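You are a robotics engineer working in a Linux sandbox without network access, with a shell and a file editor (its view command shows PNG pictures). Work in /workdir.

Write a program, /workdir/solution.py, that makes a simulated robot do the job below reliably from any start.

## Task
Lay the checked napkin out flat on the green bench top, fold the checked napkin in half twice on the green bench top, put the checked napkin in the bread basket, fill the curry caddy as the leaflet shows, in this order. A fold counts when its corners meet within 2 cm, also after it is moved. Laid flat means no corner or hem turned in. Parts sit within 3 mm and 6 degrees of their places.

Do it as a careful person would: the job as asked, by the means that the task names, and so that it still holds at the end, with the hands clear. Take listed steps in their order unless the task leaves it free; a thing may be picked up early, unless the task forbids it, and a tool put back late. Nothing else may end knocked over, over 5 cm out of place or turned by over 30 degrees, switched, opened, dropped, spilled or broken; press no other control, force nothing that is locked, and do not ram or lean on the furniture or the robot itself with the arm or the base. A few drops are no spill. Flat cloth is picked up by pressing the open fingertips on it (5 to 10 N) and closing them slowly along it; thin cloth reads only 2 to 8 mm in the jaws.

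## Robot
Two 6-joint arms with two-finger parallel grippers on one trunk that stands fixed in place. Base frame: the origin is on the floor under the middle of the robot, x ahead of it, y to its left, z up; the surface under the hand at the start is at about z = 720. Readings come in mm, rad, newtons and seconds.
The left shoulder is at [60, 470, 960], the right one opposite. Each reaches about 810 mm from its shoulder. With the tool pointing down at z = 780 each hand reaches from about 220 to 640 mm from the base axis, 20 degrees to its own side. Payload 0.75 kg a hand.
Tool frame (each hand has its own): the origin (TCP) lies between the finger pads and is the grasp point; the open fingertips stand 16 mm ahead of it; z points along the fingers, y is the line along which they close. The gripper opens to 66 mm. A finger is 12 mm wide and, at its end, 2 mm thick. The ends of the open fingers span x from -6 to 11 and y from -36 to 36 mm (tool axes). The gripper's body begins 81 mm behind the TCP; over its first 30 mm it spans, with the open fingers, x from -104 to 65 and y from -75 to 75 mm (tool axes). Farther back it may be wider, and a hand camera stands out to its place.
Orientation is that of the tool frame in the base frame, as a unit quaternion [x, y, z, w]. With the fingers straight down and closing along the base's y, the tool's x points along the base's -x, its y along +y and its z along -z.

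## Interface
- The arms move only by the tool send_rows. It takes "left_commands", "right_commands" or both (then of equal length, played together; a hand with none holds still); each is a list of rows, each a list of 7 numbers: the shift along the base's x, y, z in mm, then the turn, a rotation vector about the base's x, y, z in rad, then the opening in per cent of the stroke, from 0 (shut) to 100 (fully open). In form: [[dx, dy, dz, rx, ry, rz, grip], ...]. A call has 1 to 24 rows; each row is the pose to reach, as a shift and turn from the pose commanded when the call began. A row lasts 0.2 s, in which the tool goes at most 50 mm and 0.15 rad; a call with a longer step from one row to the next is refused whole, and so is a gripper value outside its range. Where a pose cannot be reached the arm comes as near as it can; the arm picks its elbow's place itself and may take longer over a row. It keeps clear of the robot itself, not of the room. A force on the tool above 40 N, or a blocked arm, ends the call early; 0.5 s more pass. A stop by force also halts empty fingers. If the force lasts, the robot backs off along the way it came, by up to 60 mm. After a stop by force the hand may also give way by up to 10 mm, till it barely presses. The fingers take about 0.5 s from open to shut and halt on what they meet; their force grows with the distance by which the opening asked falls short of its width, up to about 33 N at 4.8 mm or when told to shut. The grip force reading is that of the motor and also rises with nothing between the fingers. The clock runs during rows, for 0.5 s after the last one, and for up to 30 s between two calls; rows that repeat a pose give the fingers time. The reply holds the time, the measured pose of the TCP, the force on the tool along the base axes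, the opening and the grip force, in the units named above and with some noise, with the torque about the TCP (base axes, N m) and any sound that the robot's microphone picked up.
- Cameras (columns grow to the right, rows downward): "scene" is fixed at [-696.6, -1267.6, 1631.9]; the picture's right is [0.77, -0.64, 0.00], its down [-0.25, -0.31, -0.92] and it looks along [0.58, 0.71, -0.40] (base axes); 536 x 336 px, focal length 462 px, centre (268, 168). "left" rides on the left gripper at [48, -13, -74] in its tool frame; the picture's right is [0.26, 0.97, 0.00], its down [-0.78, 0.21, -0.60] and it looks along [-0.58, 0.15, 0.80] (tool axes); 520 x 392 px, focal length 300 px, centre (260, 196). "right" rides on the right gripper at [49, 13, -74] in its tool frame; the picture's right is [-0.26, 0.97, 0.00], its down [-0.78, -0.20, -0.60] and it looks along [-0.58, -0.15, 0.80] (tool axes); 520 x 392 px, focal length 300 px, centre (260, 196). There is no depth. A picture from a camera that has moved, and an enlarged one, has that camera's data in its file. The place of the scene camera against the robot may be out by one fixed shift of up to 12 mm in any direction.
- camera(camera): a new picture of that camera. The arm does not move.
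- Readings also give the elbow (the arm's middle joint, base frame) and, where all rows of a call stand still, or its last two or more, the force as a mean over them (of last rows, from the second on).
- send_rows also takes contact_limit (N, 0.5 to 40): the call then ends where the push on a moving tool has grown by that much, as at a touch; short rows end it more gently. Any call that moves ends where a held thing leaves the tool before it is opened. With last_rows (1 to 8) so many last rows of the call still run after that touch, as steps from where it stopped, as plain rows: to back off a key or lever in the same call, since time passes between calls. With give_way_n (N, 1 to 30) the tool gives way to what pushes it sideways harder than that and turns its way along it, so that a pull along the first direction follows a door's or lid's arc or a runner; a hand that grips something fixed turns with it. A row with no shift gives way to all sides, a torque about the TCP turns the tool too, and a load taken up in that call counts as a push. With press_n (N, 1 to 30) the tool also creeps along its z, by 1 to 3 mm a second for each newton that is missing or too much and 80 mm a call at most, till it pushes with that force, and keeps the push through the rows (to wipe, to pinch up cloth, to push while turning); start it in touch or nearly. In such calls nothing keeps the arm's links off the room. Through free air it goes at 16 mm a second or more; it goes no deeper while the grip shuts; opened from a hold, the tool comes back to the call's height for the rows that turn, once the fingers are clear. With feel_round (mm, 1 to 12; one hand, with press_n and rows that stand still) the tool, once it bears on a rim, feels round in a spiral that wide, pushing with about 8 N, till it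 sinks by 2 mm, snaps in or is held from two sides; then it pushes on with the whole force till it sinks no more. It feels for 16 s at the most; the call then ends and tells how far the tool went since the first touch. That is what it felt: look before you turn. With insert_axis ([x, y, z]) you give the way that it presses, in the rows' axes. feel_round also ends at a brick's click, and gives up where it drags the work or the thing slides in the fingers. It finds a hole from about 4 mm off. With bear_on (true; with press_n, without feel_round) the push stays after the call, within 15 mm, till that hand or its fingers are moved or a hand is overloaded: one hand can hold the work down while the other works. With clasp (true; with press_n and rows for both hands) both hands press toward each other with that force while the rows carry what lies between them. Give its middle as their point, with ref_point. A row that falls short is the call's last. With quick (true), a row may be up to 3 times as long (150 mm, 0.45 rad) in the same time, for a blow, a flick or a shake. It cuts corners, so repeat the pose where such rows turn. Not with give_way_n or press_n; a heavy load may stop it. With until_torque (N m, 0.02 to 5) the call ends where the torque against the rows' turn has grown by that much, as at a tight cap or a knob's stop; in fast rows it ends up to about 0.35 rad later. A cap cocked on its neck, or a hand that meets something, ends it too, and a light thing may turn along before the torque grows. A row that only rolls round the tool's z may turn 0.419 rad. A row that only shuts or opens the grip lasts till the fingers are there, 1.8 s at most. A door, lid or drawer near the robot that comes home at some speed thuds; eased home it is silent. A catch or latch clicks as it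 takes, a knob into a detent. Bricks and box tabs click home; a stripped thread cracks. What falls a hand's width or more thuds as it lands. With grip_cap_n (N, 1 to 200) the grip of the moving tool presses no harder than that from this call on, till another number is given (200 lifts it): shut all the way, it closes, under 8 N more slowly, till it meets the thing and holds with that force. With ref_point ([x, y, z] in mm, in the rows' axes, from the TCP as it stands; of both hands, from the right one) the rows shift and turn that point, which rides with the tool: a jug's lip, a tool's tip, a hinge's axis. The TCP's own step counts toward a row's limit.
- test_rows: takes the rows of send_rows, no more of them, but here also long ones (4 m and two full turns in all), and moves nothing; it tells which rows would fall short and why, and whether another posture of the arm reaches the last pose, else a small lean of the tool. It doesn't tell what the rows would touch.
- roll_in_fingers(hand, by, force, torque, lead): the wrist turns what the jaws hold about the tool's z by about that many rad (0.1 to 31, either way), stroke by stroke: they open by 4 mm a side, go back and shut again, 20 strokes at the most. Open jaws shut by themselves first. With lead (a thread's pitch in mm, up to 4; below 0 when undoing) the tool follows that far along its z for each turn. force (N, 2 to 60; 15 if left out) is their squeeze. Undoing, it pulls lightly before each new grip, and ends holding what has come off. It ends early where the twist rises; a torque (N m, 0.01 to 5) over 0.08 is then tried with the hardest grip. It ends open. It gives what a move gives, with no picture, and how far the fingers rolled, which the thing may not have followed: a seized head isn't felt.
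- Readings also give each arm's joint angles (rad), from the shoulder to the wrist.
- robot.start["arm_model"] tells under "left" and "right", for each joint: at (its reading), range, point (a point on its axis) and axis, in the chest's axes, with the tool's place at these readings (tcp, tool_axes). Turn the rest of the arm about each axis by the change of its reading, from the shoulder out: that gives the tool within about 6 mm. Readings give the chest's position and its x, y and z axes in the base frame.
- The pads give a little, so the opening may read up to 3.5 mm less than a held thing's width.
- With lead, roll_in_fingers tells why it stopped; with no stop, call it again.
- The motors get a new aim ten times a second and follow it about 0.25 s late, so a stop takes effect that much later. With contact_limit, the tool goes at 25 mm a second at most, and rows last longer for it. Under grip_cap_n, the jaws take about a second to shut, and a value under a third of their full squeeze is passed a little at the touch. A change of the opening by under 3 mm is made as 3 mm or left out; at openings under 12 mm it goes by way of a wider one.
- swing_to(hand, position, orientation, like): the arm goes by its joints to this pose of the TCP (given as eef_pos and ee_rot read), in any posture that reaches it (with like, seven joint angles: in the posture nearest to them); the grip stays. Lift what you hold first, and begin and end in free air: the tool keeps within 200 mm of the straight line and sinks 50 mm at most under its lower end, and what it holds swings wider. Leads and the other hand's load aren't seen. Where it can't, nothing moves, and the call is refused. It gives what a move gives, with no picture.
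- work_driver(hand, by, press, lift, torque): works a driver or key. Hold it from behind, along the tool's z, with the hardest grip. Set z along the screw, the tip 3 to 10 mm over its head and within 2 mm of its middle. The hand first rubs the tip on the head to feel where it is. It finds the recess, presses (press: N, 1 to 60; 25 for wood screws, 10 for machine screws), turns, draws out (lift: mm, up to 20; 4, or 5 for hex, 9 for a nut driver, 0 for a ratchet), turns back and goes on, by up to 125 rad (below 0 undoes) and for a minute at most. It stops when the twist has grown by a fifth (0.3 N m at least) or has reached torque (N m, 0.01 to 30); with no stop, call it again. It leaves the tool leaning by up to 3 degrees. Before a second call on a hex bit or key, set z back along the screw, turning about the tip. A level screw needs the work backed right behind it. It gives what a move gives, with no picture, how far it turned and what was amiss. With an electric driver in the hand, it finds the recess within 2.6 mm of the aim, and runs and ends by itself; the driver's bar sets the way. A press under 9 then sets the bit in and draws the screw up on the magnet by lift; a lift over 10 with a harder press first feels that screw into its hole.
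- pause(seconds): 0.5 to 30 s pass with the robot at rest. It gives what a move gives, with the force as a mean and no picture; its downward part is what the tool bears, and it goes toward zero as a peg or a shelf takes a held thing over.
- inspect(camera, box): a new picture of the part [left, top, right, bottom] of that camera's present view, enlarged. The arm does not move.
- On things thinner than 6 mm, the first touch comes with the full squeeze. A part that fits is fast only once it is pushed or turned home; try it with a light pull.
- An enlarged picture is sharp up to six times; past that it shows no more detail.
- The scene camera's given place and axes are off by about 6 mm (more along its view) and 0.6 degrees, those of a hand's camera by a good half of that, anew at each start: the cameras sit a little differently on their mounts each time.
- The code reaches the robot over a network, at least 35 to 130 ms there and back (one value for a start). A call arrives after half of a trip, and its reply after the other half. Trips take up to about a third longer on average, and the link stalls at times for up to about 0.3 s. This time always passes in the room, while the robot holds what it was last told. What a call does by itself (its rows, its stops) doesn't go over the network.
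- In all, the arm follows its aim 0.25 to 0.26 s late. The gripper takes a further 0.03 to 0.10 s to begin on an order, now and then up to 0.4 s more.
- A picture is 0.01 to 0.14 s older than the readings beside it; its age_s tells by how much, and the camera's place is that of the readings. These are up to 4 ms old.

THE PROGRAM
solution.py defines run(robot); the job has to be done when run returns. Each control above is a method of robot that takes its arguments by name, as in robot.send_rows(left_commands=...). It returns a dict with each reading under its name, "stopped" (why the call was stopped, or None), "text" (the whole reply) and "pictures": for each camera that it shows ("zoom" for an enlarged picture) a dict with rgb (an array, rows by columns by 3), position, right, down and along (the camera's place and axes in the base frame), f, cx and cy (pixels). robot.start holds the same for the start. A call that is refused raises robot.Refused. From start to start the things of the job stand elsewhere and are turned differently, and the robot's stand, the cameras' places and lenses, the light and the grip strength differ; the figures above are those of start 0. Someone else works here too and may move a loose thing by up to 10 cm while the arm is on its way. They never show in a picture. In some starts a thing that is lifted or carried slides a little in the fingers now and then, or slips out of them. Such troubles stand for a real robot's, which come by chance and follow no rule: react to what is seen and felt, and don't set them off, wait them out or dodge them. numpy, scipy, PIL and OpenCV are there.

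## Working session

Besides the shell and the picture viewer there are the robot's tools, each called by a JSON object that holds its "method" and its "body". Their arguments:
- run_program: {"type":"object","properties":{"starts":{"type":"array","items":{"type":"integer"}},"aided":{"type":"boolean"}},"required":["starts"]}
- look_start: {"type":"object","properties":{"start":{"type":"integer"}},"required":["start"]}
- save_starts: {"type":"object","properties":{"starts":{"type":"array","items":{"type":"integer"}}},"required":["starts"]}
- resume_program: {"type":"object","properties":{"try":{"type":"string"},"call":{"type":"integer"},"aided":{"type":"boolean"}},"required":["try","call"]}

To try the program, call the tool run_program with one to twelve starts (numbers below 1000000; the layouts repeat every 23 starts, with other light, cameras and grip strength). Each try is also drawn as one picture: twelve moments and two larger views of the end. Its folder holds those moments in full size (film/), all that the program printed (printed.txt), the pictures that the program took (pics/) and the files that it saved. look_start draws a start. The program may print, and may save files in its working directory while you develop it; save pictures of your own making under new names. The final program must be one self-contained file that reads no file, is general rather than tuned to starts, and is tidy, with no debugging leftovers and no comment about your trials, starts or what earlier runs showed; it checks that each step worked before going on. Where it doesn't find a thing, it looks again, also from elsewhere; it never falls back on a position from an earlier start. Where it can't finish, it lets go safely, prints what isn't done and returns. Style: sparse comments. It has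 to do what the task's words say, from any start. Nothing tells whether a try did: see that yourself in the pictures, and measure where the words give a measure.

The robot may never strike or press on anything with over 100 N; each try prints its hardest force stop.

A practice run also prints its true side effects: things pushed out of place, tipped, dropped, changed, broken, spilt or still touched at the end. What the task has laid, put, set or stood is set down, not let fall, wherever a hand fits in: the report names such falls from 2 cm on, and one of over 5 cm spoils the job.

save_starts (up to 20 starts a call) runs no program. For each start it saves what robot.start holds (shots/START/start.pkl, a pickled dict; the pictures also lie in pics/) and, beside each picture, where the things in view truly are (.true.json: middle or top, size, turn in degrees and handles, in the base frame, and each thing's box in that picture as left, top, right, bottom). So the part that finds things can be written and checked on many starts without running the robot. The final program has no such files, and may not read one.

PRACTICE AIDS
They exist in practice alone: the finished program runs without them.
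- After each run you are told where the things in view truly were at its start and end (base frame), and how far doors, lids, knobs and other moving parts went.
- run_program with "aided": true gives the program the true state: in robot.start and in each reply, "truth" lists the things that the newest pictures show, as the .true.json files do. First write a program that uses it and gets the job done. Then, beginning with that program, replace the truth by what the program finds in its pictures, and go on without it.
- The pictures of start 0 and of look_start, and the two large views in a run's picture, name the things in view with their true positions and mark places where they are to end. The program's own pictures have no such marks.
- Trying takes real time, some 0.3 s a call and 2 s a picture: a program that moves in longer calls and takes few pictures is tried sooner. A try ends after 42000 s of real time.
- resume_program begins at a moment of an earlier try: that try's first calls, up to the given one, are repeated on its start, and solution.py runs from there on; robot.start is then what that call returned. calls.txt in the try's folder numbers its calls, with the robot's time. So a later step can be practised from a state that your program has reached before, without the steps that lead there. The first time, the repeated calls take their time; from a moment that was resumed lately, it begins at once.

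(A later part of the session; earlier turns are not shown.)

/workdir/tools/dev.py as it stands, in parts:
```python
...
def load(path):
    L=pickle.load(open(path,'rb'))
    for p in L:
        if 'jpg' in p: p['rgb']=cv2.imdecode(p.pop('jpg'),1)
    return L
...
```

View /workdir/view/a.png

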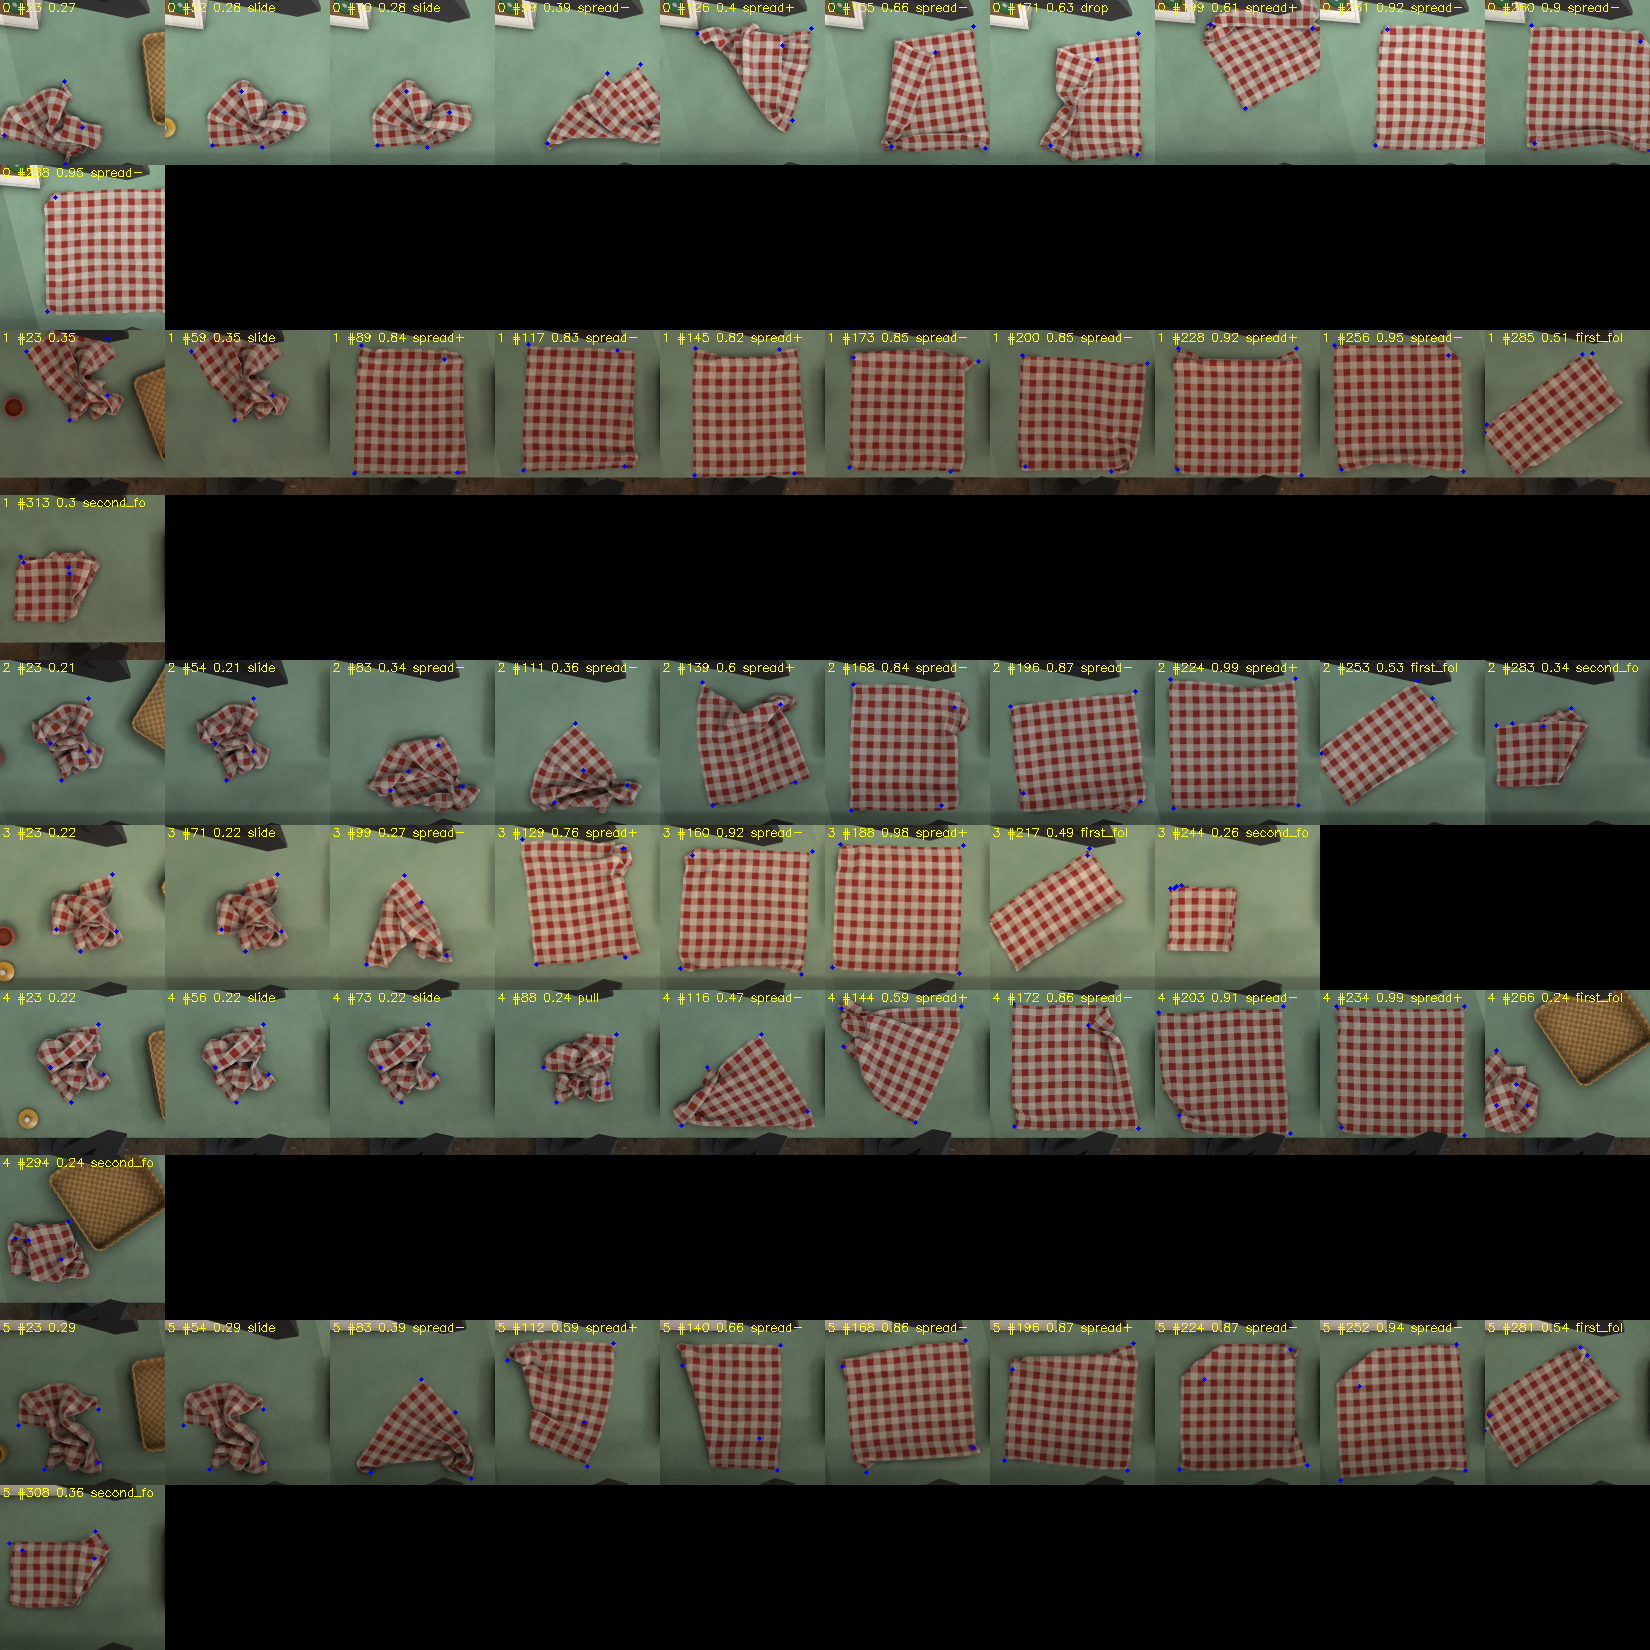

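```bash
cd /workdir && cp view/a.png view/a1.png; W=165 N=10 python3 tools/ov.py 031 '6,7,8,9,10,13'; cp view/a.png view/b.png; cp view/a1.png view/a.png
```

```text
(no output)
```

View /workdir/view/b.png

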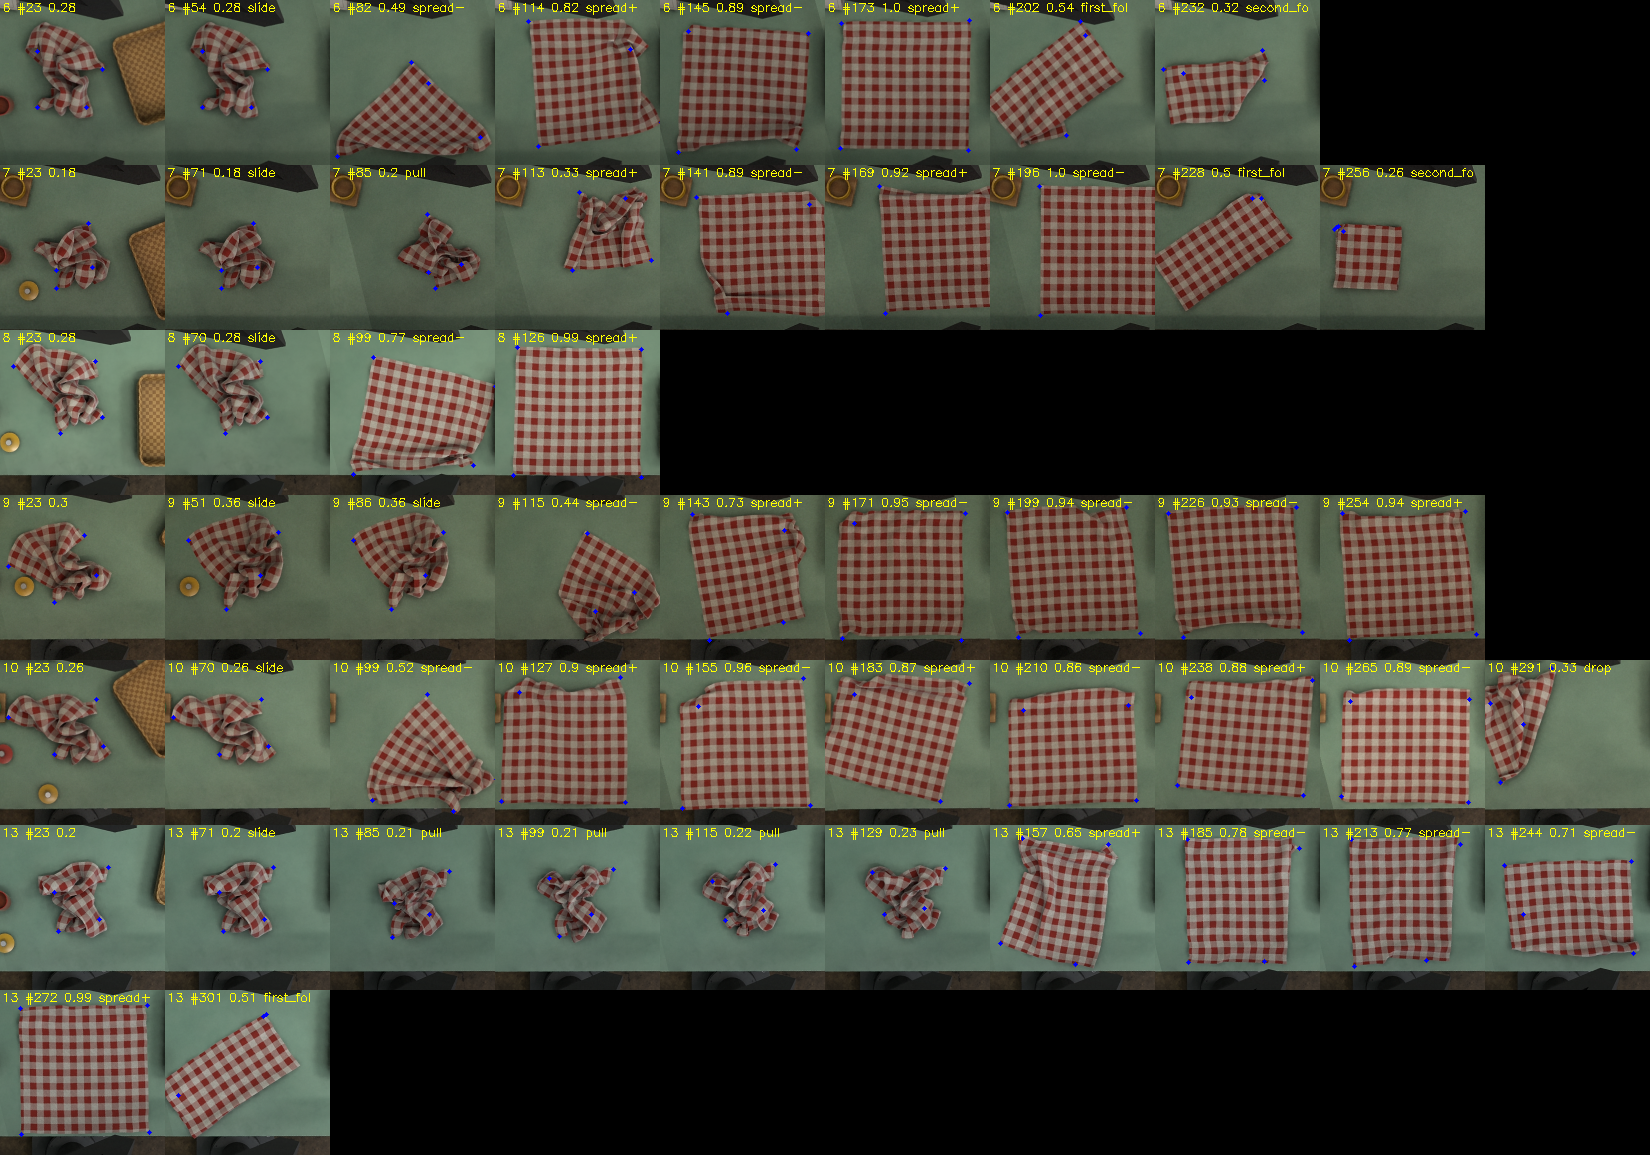

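```bash
cd /workdir && for s in 0 1 2 3 4 5 6 7 8 9 13; do echo "== $s"; awk '/^BASE /{f=1} f' runs/031_start$s/log.txt | grep -vE "^  (File|   )|Traceback|^    [~a-z\^]+\(|\^\^" | cut -c1-200 | head -14; awk '/^BASE /{f=1} f' runs/031_start$s/log.txt | grep -E "^ +(touch|up|spots|flung)" | cut -c1-200|head -4; done
```

```text
== 0
BASE 288
   weave_shift #292-292 t=409 (_ [398.5  68.5] 0.02) -> [-2.5  4.4]
   weave_shift #293-293 t=409 (_ [ 404.5 -171.5] 0.02) -> [-0.7 -4.5]
    touch l [397.6  71.6  -5.3] F[ 3.  -1.6 12.7] o59.8 r [ 405.2 -174.4    0.9] F[ 2.   1.1 11.6] o60.1
   ! call 298 t=422.2 first_fold.pinch ['stopped in row 4 (left hand): the held thing left the tool; the commanded pose is now the measured one']
    up l [390.9  72.1  26.7] F[-1.1  1.1 -0.4] o0.0 r [ 401.7 -174.9   33.1] F[0.1 0.8 0.3] o1.6
NAP up #300 [[523, -241, 6], [271, -201, 1], [254, 113, 5], [556, 67, 1]] 0.89 top 51.0 sides [255, 314, 305, 309] diag 444 391
 first_fold #288-300 t=422 (Cloth(0.97)) -> EXC
    try: body(rig)
    try: r=f(self,*a,**k); return r
    hold.pinch(cloth)
    try: r=f(self,*a,**k); return r
    self.check()
    raise Slipped
    touch l [397.6  71.6  -5.3] F[ 3.  -1.6 12.7] o59.8 r [ 405.2 -174.4    0.9] F[ 2.   1.1 11.6] o60.1
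     spots {left:([398.5  68.5] 0.02) right:([ 404.5 -171.5] 0.02)} leans {left:-0.00 right:-0.00} floor {left:-6.36 right:-0.19}
    up l [390.9  72.1  26.7] F[-1.1  1.1 -0.4] o0.0 r [ 401.7 -174.9   33.1] F[0.1 0.8 0.3] o1.6
== 1
BASE 256
   weave_shift #260-260 t=355 (_ [420.5 157.5] 0.01) -> [-0.4  0.8]
   weave_shift #261-261 t=355 (_ [422.5 -82.5] 0.01) -> [ 0.5 -2.6]
    touch l [422.9 157.1   0.1] F[ 1.9 -2.9  8.7] o59.8 r [425.1 -80.6   2.8] F[ 3.5  3.  12.2] o60.3
    up l [422.4 159.3  34. ] F[ 2.1 -3.4 -2.2] o2.0 r [418.  -84.4  31.5] F[-0.7 -0.4 -2.5] o1.8
NAP up #268 [[543, 207, 1], [290, 188, 13], [277, -136, 1], [527, -90, 1]] 0.82 top 50.0 sides [253, 324, 254, 297] diag 434 365
NAP hang2 #271 [[319, 196, 69], [291, 158, 58], [426, -129, 51], [425, -106, 56]] 0.11 top 216.0 sides [48, 317, 23, 320] diag 342 296
    flung l [327.9 162.4  57.3] F[ 0.4 -0.3  2. ] o2.0 r [461.6 -40.7  57. ] F[ 4.6  5.8 -2. ] o1.8
NAP flung #276 [[379, 259, 1], [396, 247, 1], [586, -23, 1], [587, 4, 1]] 0.41 top 71.0 sides [20, 330, 27, 329] diag 349 309
NAP flung #277 [[379, 259, 1], [396, 247, 1], [586, -23, 1], [587, 4, 1]] 0.41 top 71.0 sides [20, 330, 27, 329] diag 349 309
 first_fold #256-280 t=386 (Cloth(0.98)) -> None
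 look #280-285 t=391 () -> Cloth(0.52)
NAP look #285 [[358, 240, 1], [379, 230, 1], [563, -44, 1], [562, -19, 1]] 0.51 top 24.0 sides [23, 330, 25, 329] diag 350 309
BASE 285
    touch l [422.9 157.1   0.1] F[ 1.9 -2.9  8.7] o59.8 r [425.1 -80.6   2.8] F[ 3.5  3.  12.2] o60.3
     spots {left:([420.5 157.5] 0.01) right:([422.5 -82.5] 0.01)} leans {left:-0.00 right:-0.00} floor {left:-1.26 right:1.84}
    up l [422.4 159.3  34. ] F[ 2.1 -3.4 -2.2] o2.0 r [418.  -84.4  31.5] F[-0.7 -0.4 -2.5] o1.8
    flung l [327.9 162.4  57.3] F[ 0.4 -0.3  2. ] o2.0 r [461.6 -40.7  57. ] F[ 4.6  5.8 -2. ] o1.8
== 2
BASE 224
   weave_shift #228-228 t=310 (_ [405. 150.] 0.00) -> [1.3 1.3]
   weave_shift #229-229 t=310 (_ [405. -90.] 0.00) -> [ 3.1 -0.7]
    touch l [407.3 150.4  -1.2] F[ 2.2 -1.6 12.2] o60.0 r [408.4 -88.2   3.3] F[ 3.   2.2 10.2] o59.7
    up l [404.7 151.3  33.1] F[ 1.5 -1.7 -3. ] o1.8 r [402.2 -90.9  34.3] F[ 0.3  0.6 -3.1] o1.8
NAP up #236 [[264, 185, 1], [281, -141, 7], [560, -128, 2], [541, 202, 1]] 0.84 top 51.0 sides [326, 279, 330, 277] diag 430 430
NAP hang2 #239 [[295, 164, 44], [443, -107, 71], [452, -100, 29], [288, 176, 48]] 0.1 top 212.0 sides [309, 43, 321, 14] diag 307 323
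    flung l [325.9 160.3  56.9] F[ 0.5 -0.4  1.6] o1.8 r [460.8 -39.8  55.1] F[ 4.7  5.4 -2.1] o1.5
NAP flung #244 [[397, 252, 1], [555, -26, 15], [565, -7, 1], [399, 273, 3]] 0.43 top 73.0 sides [320, 25, 325, 21] diag 308 337
NAP flung #245 [[397, 252, 1], [555, -26, 15], [565, -7, 1], [399, 273, 3]] 0.44 top 73.0 sides [320, 25, 325, 21] diag 308 337
 first_fold #224-248 t=335 (Cloth(1.00)) -> None
 look #248-256 t=342 () -> Cloth(0.54)
NAP look #256 [[382, 232, 1], [524, -58, 21], [571, -19, 1], [378, 251, 1]] 0.53 top 30.0 sides [323, 64, 331, 19] diag 314 342
BASE 256
    touch l [407.3 150.4  -1.2] F[ 2.2 -1.6 12.2] o60.0 r [408.4 -88.2   3.3] F[ 3.   2.2 10.2] o59.7
     spots {left:([405. 150.] 0.00) right:([405. -90.] 0.00)} leans {left:-0.00 right:-0.00} floor {left:-1.79 right:2.11}
    up l [404.7 151.3  33.1] F[ 1.5 -1.7 -3. ] o1.8 r [402.2 -90.9  34.3] F[ 0.3  0.6 -3.1] o1.8
    flung l [325.9 160.3  56.9] F[ 0.5 -0.4  1.6] o1.8 r [460.8 -39.8  55.1] F[ 4.7  5.4 -2.1] o1.5
== 3
BASE 188
   weave_shift #192-192 t=260 (_ [410.7 165. ] -0.03) -> [0.4 0.9]
   weave_shift #193-193 t=260 (_ [404.3 -75. ] -0.03) -> [0.  0.2]
    touch l [409.7 162.7   0.2] F[0.  0.  9.9] o60.0 r [406.3 -74.7   1.2] F[-0.5 -1.9 11.4] o60.0
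    up l [406.6 163.7  32.2] F[ 1.8 -2.6 -2.9] o1.5 r [401.7 -78.5  32. ] F[-0.4  0.1 -2.8] o1.5
NAP up #200 [[546, -121, 1], [549, 197, 1], [278, 216, 6], [262, -116, 5]] 0.84 top 50.0 sides [318, 271, 332, 284] diag 430 424
NAP hang2 #203 [[446, -112, 45], [300, 174, 48], [289, 177, 52], [442, -115, 50]] 0.08 top 213.0 sides [321, 12, 329, 7] diag 328 322
    flung l [323.9 159.7  60.3] F[ 0.5 -1.9  2.1] o1.5 r [461.8 -42.5  52.2] F[ 3.9  5.6 -1.9] o1.5
NAP flung #208 [[589, 3, 1], [399, 259, 2], [389, 258, 1], [569, 5, 1]] 0.41 top 76.0 sides [318, 10, 310, 20] diag 324 305
NAP flung #209 [[589, 3, 1], [399, 259, 2], [389, 258, 1], [569, 5, 1]] 0.41 top 76.0 sides [318, 10, 310, 20] diag 324 305
 first_fold #188-212 t=292 (Cloth(1.00)) -> None
 look #212-217 t=297 () -> Cloth(0.50)
NAP look #217 [[563, -25, 1], [384, 243, 1], [373, 242, 1], [545, -19, 1]] 0.49 top 19.0 sides [322, 11, 312, 18] diag 327 307
BASE 217
    touch l [409.7 162.7   0.2] F[0.  0.  9.9] o60.0 r [406.3 -74.7   1.2] F[-0.5 -1.9 11.4] o60.0
     spots {left:([410.7 165. ] -0.03) right:([404.3 -75. ] -0.03)} leans {left:-0.00 right:-0.00} floor {left:-0.93 right:0.23}
    up l [406.6 163.7  32.2] F[ 1.8 -2.6 -2.9] o1.5 r [401.7 -78.5  32. ] F[-0.4  0.1 -2.8] o1.5
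    flung l [323.9 159.7  60.3] F[ 0.5 -1.9  2.1] o1.5 r [461.8 -42.5  52.2] F[ 3.9  5.6 -1.9] o1.5
== 4
BASE 237
   weave_shift #241-241 t=330 (_ [313.6 -31.5] -0.01) -> [-0.9  1.8]
   weave_shift #242-242 t=330 (_ [ 310.4 -271.5] -0.01) -> [0. 0.]
    touch l [314.8 -30.   -1.7] F[ 1.4 -4.1 12.1] o59.8 r [ 312.1 -269.7    3.2] F[0.7 0.9 5.2] o60.2
    up l [315.7 -23.3  27. ] F[-0.1 -0.1 -2.5] o1.8 r [ 309.6 -270.8   39.4] F[ 0.8  1.6 -4.6] o3.5
NAP up #249 [[567, 175, 1], [251, 159, 21], [247, -106, 1], [542, -146, 3]] 0.84 top 45.0 sides [317, 265, 297, 321] diag 425 421
NAP hang2 #252 [[451, 166, 1], [240, 95, 23], [287, 59, 101], [243, 8, 2]] 0.25 top 213.0 sides [223, 97, 119, 261] diag 219 89
    flung l [324.2 160.9  56.7] F[-0.7  0.5  0.9] o1.8 r [461.8 -38.7  49.4] F[ 5.2  5.5 -4.6] o3.5
NAP flung #257 [[470, 207, 1], [326, 206, 1], [411, 166, 5], [326, 129, 1]] 0.17 top 72.0 sides [144, 94, 92, 163] diag 71 77
NAP flung #258 [[470, 207, 1], [326, 206, 1], [411, 166, 5], [326, 129, 1]] 0.17 top 72.0 sides [144, 94, 92, 163] diag 71 77
 first_fold #237-261 t=358 (Cloth(1.29)) -> None
 look #261-266 t=363 () -> Cloth(0.25)
NAP look #266 [[467, 206, 1], [323, 204, 1], [379, 153, 28], [325, 123, 1]] 0.24 top 57.0 sides [144, 80, 67, 164] diag 106 81
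BASE 266
    touch l [314.8 -30.   -1.7] F[ 1.4 -4.1 12.1] o59.8 r [ 312.1 -269.7    3.2] F[0.7 0.9 5.2] o60.2
     spots {left:([313.6 -31.5] -0.01) right:([ 310.4 -271.5] -0.01)} leans {left:-0.00 right:-0.00} floor {left:-2.70 right:2.18}
    up l [315.7 -23.3  27. ] F[-0.1 -0.1 -2.5] o1.8 r [ 309.6 -270.8   39.4] F[ 0.8  1.6 -4.6] o3.5
    flung l [324.2 160.9  56.7] F[-0.7  0.5  0.9] o1.8 r [461.8 -38.7  49.4] F[ 5.2  5.5 -4.6] o3.5
== 5
BASE 252
   weave_shift #256-256 t=361 (_ [364.  141.8] 0.06) -> [-2.6  1.7]
   weave_shift #257-257 t=361 (_ [378.  -97.8] 0.06) -> [-0.1 -3.5]
    touch l [361.5 145.1  -6.9] F[-1.   1.6 14. ] o59.9 r [377.2 -96.1   1.8] F[ 2.7  3.  11.8] o59.9
    up l [359.7 144.8  30. ] F[ 3.6 -2.2 -2. ] o1.7 r [372.5 -98.8  32.9] F[ 0.4  0.7 -3.2] o1.7
NAP up #264 [[524, -126, 1], [423, 129, 1], [251, 191, 1], [261, -133, 10]] 0.74 top 57.0 sides [274, 182, 324, 263] diag 418 308
NAP hang2 #267 [[430, -97, 32], [295, 180, 37], [282, 193, 84], [411, -100, 67]] 0.1 top 212.0 sides [308, 50, 320, 39] diag 329 304
    flung l [323.8 160.6  49.7] F[ 0.4 -1.2  1.1] o2.0 r [463.2 -37.7  57. ] F[ 4.8  4.6 -1.6] o2.0
NAP flung #272 [[581, 25, 1], [374, 242, 1], [345, 254, 3], [558, -2, 1]] 0.43 top 72.0 sides [299, 31, 333, 35] diag 328 305
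NAP flung #273 [[581, 25, 1], [374, 242, 1], [345, 254, 3], [558, -2, 1]] 0.43 top 72.0 sides [299, 31, 333, 35] diag 328 305
 first_fold #252-276 t=389 (Cloth(0.97)) -> None
 look #276-281 t=393 () -> Cloth(0.54)
NAP look #281 [[553, -13, 1], [375, 222, 1], [337, 238, 4], [532, -33, 1]] 0.54 top 31.0 sides [294, 41, 333, 29] diag 331 299
BASE 281
    touch l [361.5 145.1  -6.9] F[-1.   1.6 14. ] o59.9 r [377.2 -96.1   1.8] F[ 2.7  3.  11.8] o59.9
     spots {left:([364.  141.8] 0.06) right:([378.  -97.8] 0.06)} leans {left:-0.00 right:-0.00} floor {left:-7.00 right:0.71}
    up l [359.7 144.8  30. ] F[ 3.6 -2.2 -2. ] o1.7 r [372.5 -98.8  32.9] F[ 0.4  0.7 -3.2] o1.7
    flung l [323.8 160.6  49.7] F[ 0.4 -1.2  1.1] o2.0 r [463.2 -37.7  57. ] F[ 4.8  4.6 -1.6] o2.0
== 6
BASE 173
   weave_shift #177-177 t=254 (_ [403.1 144.5] -0.01) -> [-0.2 -0. ]
   weave_shift #178-178 t=254 (_ [400.9 -95.5] -0.01) -> [-0.3 -3.2]
    touch l [404.5 141.    1.7] F[ 3.2 -3.6 11.5] o59.7 r [399.9 -93.    0.7] F[ 3.4  3.  11.2] o60.0
    up l [400.3 146.2  33.3] F[ 0.1  0.4 -3.2] o1.9 r [395.  -95.8  32.4] F[ 0.3  1.  -2.4] o1.5
NAP up #185 [[556, -128, 1], [532, 203, 1], [273, 201, 11], [266, -131, 1]] 0.82 top 57.0 sides [331, 259, 332, 290] diag 434 426
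NAP hang2 #188 [[440, -94, 22], [290, 190, 61], [241, 164, 116], [437, -96, 56]] 0.16 top 221.0 sides [323, 78, 331, 34] diag 339 321
    flung l [329.6 160.3  60.9] F[ 1.2 -1.2  1.3] o1.7 r [463.4 -37.7  53.4] F[ 4.3  4.8 -1.1] o1.5
NAP flung #193 [[575, 11, 1], [375, 271, 1], [282, 80, 6], [567, 15, 1]] 0.47 top 83.0 sides [328, 212, 292, 8] diag 301 320
NAP flung #194 [[575, 11, 1], [375, 271, 1], [282, 80, 6], [567, 14, 1]] 0.47 top 83.0 sides [328, 212, 292, 8] diag 301 320
 first_fold #173-197 t=282 (Cloth(1.03)) -> None
 look #197-205 t=289 () -> Cloth(0.56)
NAP look #205 [[569, 0, 1], [355, 252, 1], [273, 35, 7], [533, -13, 1]] 0.54 top 31.0 sides [330, 232, 264, 38] diag 298 319
BASE 205
    touch l [404.5 141.    1.7] F[ 3.2 -3.6 11.5] o59.7 r [399.9 -93.    0.7] F[ 3.4  3.  11.2] o60.0
     spots {left:([403.1 144.5] -0.01) right:([400.9 -95.5] -0.01)} leans {left:-0.00 right:-0.00} floor {left:0.48 right:-0.31}
    up l [400.3 146.2  33.3] F[ 0.1  0.4 -3.2] o1.9 r [395.  -95.8  32.4] F[ 0.3  1.  -2.4] o1.5
    flung l [329.6 160.3  60.9] F[ 1.2 -1.2  1.3] o1.7 r [463.4 -37.7  53.4] F[ 4.3  4.8 -1.1] o1.5
== 7
BASE 199
   weave_shift #203-203 t=267 (_ [398.5  56. ] 0.00) -> [-0.4  0.9]
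   weave_shift #204-204 t=267 (_ [ 398.5 -184. ] 0.00) -> [-0.8 -3.7]
    touch l [399.5  56.8  -0.2] F[ 0.   0.  11.4] o59.4 r [ 398.2 -182.2   -1.2] F[-0.2  0.6  9.5] o59.8
    up l [395.7  59.2  32.3] F[-0.3 -0.8 -2.1] o1.6 r [ 395.1 -183.1   34.7] F[ 0.4  0.2 -2. ] o1.6
NAP up #211 [[257, -228, 1], [517, -206, 1], [534, 107, 7], [250, 105, 3]] 0.84 top 52.0 sides [260, 313, 284, 333] diag 434 409
NAP hang2 #214 [[429, -133, 36], [428, -114, 54], [310, 178, 53], [276, 142, 48]] 0.1 top 214.0 sides [26, 314, 49, 314] diag 333 297
    flung l [326.2 163.6  59. ] F[ 0.5 -1.3  1.3] o1.6 r [462.1 -37.3  51.7] F[ 4.9  5.9 -1.7] o1.6
NAP flung #219 [[560, -16, 1], [564, 13, 1], [393, 274, 7], [395, 268, 1]] 0.4 top 75.0 sides [29, 312, 8, 328] diag 334 305
NAP flung #220 [[560, -16, 1], [564, 13, 1], [393, 274, 7], [395, 268, 1]] 0.4 top 75.0 sides [29, 312, 8, 328] diag 334 305
 first_fold #199-223 t=294 (Cloth(1.02)) -> None
 look #223-228 t=298 () -> Cloth(0.51)
NAP look #228 [[537, -43, 1], [539, -19, 1], [377, 250, 6], [379, 244, 2]] 0.5 top 19.0 sides [24, 314, 7, 327] diag 333 307
BASE 228
    touch l [399.5  56.8  -0.2] F[ 0.   0.  11.4] o59.4 r [ 398.2 -182.2   -1.2] F[-0.2  0.6  9.5] o59.8
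     spots {left:([398.5  56. ] 0.00) right:([ 398.5 -184. ] 0.00)} leans {left:-0.00 right:-0.00} floor {left:-1.46 right:-2.11}
    up l [395.7  59.2  32.3] F[-0.3 -0.8 -2.1] o1.6 r [ 395.1 -183.1   34.7] F[ 0.4  0.2 -2. ] o1.6
    flung l [326.2 163.6  59. ] F[ 0.5 -1.3  1.3] o1.6 r [462.1 -37.3  51.7] F[ 4.9  5.9 -1.7] o1.6
== 8
BASE 126
   weave_shift #130-130 t=177 (_ [399.1  60. ] -0.02) -> [-0.  -0.4]
   weave_shift #131-131 t=177 (_ [ 394.9 -180. ] -0.02) -> [0. 0.]
    touch l [399.   56.8   2.6] F[-0.4 -0.1 11.3] o60.1 r [ 396.8 -178.9   -0.4] F[ 1.3  2.2 10. ] o60.1
    up l [395.8  60.2  32.6] F[ 2.2 -2.4 -3. ] o1.5 r [ 396.6 -182.9   32.5] F[ 1.2  1.1 -2.6] o0.0
NAP up #138 [[245, -140, 2], [566, -114, 4], [552, 165, 1], [256, 191, 1]] 0.85 top 47.0 sides [322, 279, 297, 331] diag 432 434
 first_fold #126-138 t=191 (Cloth(1.25)) -> EXC
    try: body(rig)
    try: r=f(self,*a,**k); return r
    hold.pinch(cloth)
    try: r=f(self,*a,**k); return r
    self.check()
    raise Slipped
<run_path>.Slipped
    touch l [399.   56.8   2.6] F[-0.4 -0.1 11.3] o60.1 r [ 396.8 -178.9   -0.4] F[ 1.3  2.2 10. ] o60.1
     spots {left:([399.1  60. ] -0.02) right:([ 394.9 -180. ] -0.02)} leans {left:-0.00 right:-0.00} floor {left:1.65 right:-1.26}
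    up l [395.8  60.2  32.6] F[ 2.2 -2.4 -3. ] o1.5 r [ 396.6 -182.9   32.5] F[ 1.2  1.1 -2.6] o0.0
== 9
BASE 254
   weave_shift #258-258 t=367 (_ [415.7 130.2] 0.07) -> [-0.3  0.2]
   weave_shift #259-259 t=367 (_ [ 431.3 -109.2] 0.07) -> [ 0.5 -1.5]
    touch l [419.4 129.2   0.2] F[ 2.8 -1.1 13.3] o59.5 r [ 433.8 -107.1    2.7] F[ 4.1  1.5 11.4] o60.0
   ! call 263 t=373.1 first_fold.pinch ['stopped in row 4 (right hand): the held thing left the tool; the commanded pose is now the measured one']
    up l [419.2 122.3  31.3] F[ 0.3  0.1 -2.8] o0.0 r [ 438.8 -102.2   33.6] F[ 1.4  2.4 -2.8] o1.8
NAP up #267 [[313, -183, 1], [560, -160, 1], [599, 155, 1], [270, 149, 5]] 0.82 top 50.0 sides [248, 317, 329, 334] diag 442 423
 first_fold #254-267 t=376 (Cloth(0.97)) -> EXC
    try: body(rig)
    try: r=f(self,*a,**k); return r
    hold.pinch(cloth)
    try: r=f(self,*a,**k); return r
    self.check()
    raise Slipped
    touch l [419.4 129.2   0.2] F[ 2.8 -1.1 13.3] o59.5 r [ 433.8 -107.1    2.7] F[ 4.1  1.5 11.4] o60.0
     spots {left:([415.7 130.2] 0.07) right:([ 431.3 -109.2] 0.07)} leans {left:-0.00 right:-0.00} floor {left:-1.58 right:1.83}
    up l [419.2 122.3  31.3] F[ 0.3  0.1 -2.8] o0.0 r [ 438.8 -102.2   33.6] F[ 1.4  2.4 -2.8] o1.8
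== 13
BASE 272
   weave_shift #276-276 t=392 (_ [416.1 137.5] 0.02) -> [-0.8  1. ]
   weave_shift #277-277 t=392 (_ [ 420.9 -102.5] 0.02) -> [ 0.2 -1.2]
    touch l [413.6 136.4  -0.1] F[ 0.7 -0.6  9.3] o59.8 r [422.6 -99.7   1.7] F[ 1.6  1.7 11.7] o59.5
    up l [410.2 138.7  31.3] F[-0.2  0.3 -2.6] o9.8 r [ 418.1 -103.9   31.1] F[ 0.2  0.5 -2. ] o1.6
NAP up #284 [[553, 185, 1], [280, 186, 1], [272, -148, 2], [560, -146, 1]] 0.85 top 50.0 sides [273, 334, 288, 331] diag 435 434
NAP hang2 #287 [[299, 177, 45], [292, 174, 62], [426, -114, 38], [448, -111, 38]] 0.11 top 212.0 sides [18, 318, 22, 324] diag 317 325
    flung l [330.  161.9  60. ] F[ 1.  -1.   1.3] o9.7 r [466.3 -39.   54.8] F[ 4.4  6.2 -1.8] o1.6
NAP flung #292 [[387, 266, 1], [356, 214, 0], [580, 6, 1], [595, 7, 1]] 0.42 top 76.0 sides [60, 305, 15, 332] diag 323 316
NAP flung #293 [[387, 266, 1], [356, 214, 0], [580, 6, 1], [595, 7, 1]] 0.42 top 76.0 sides [60, 305, 15, 332] diag 323 316
 first_fold #272-296 t=421 (Cloth(1.03)) -> None
 look #296-301 t=425 () -> Cloth(0.52)
NAP look #301 [[375, 249, 1], [350, 199, 0], [555, -21, 1], [561, -29, 1]] 0.51 top 18.0 sides [55, 300, 10, 334] diag 324 310
BASE 301
    touch l [413.6 136.4  -0.1] F[ 0.7 -0.6  9.3] o59.8 r [422.6 -99.7   1.7] F[ 1.6  1.7 11.7] o59.5
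     spots {left:([416.1 137.5] 0.02) right:([ 420.9 -102.5] 0.02)} leans {left:-0.00 right:-0.00} floor {left:-1.04 right:0.73}
    up l [410.2 138.7  31.3] F[-0.2  0.3 -2.6] o9.8 r [ 418.1 -103.9   31.1] F[ 0.2  0.5 -2. ] o1.6
    flung l [330.  161.9  60. ] F[ 1.  -1.   1.3] o9.7 r [466.3 -39.   54.8] F[ 4.4  6.2 -1.8] o1.6
```

```bash
cd /workdir && cat tools/sh.py; python3 tools/sh.py 031 '2,6,13,7,4,3' 'hang2|flung' 12 150; python3 - <<'EOF'
import pickle
L=pickle.load(open('/workdir/runs/031_start2/log.pkl','rb'))
print([(p['n'],p['cam'],p['tag']) for p in L if p['n']>222])
EOF
```

```text
# sh.py run 'starts' 'regex on "cam tag"' cols w
import sys,re; sys.path.insert(0,'/workdir/tools')
from dev import *
ims=[];lab=[]
for s in sys.argv[2].split(','):
    d=glob.glob(f'/workdir/runs/{sys.argv[1]}_*start{s}')+glob.glob(f'/workdir/runs/{sys.argv[1]}_*start{s}_*')
    for p in load(d[0]+'/log.pkl'):
        name=f"{p['cam']} {p['tag']}"
        if re.search(sys.argv[3],name):
            ims.append(cv2.resize(bgr(p),(520,392)) if p['cam']!='scene' else bgr(p)); lab.append(f"{s} {name} #{p['n']}")
print(len(ims)); mont(ims,'/workdir/view/a.png',int(sys.argv[4]),int(sys.argv[5]),lab)
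100
[(223, 'left', 'look'), (224, 'left', 'look'), (228, 'left', 'first_fold.pinch'), (229, 'right', 'first_fold.pinch'), (235, 'left', 'up'), (236, 'right', 'up'), (239, 'scene', 'hang2'), (243, 'left', 'flung'), (244, 'right', 'flung'), (245, 'scene', 'flung'), (252, 'left', 'look'), (253, 'left', 'look'), (255, 'left', 'look'), (256, 'left', 'look'), (259, 'left', 'second_fold.pinch'), (260, 'right', 'second_fold.pinch'), (266, 'left', 'up'), (267, 'right', 'up'), (270, 'scene', 'hang2'), (274, 'left', 'flung'), (275, 'right', 'flung'), (276, 'scene', 'flung'), (282, 'left', 'look'), (283, 'left', 'look')]
```

```bash
cd /workdir && python3 tools/sh.py 031 '2,6,13,7,3,1' 'scene (hang2|flung)' 4 400
```

```text
22
```

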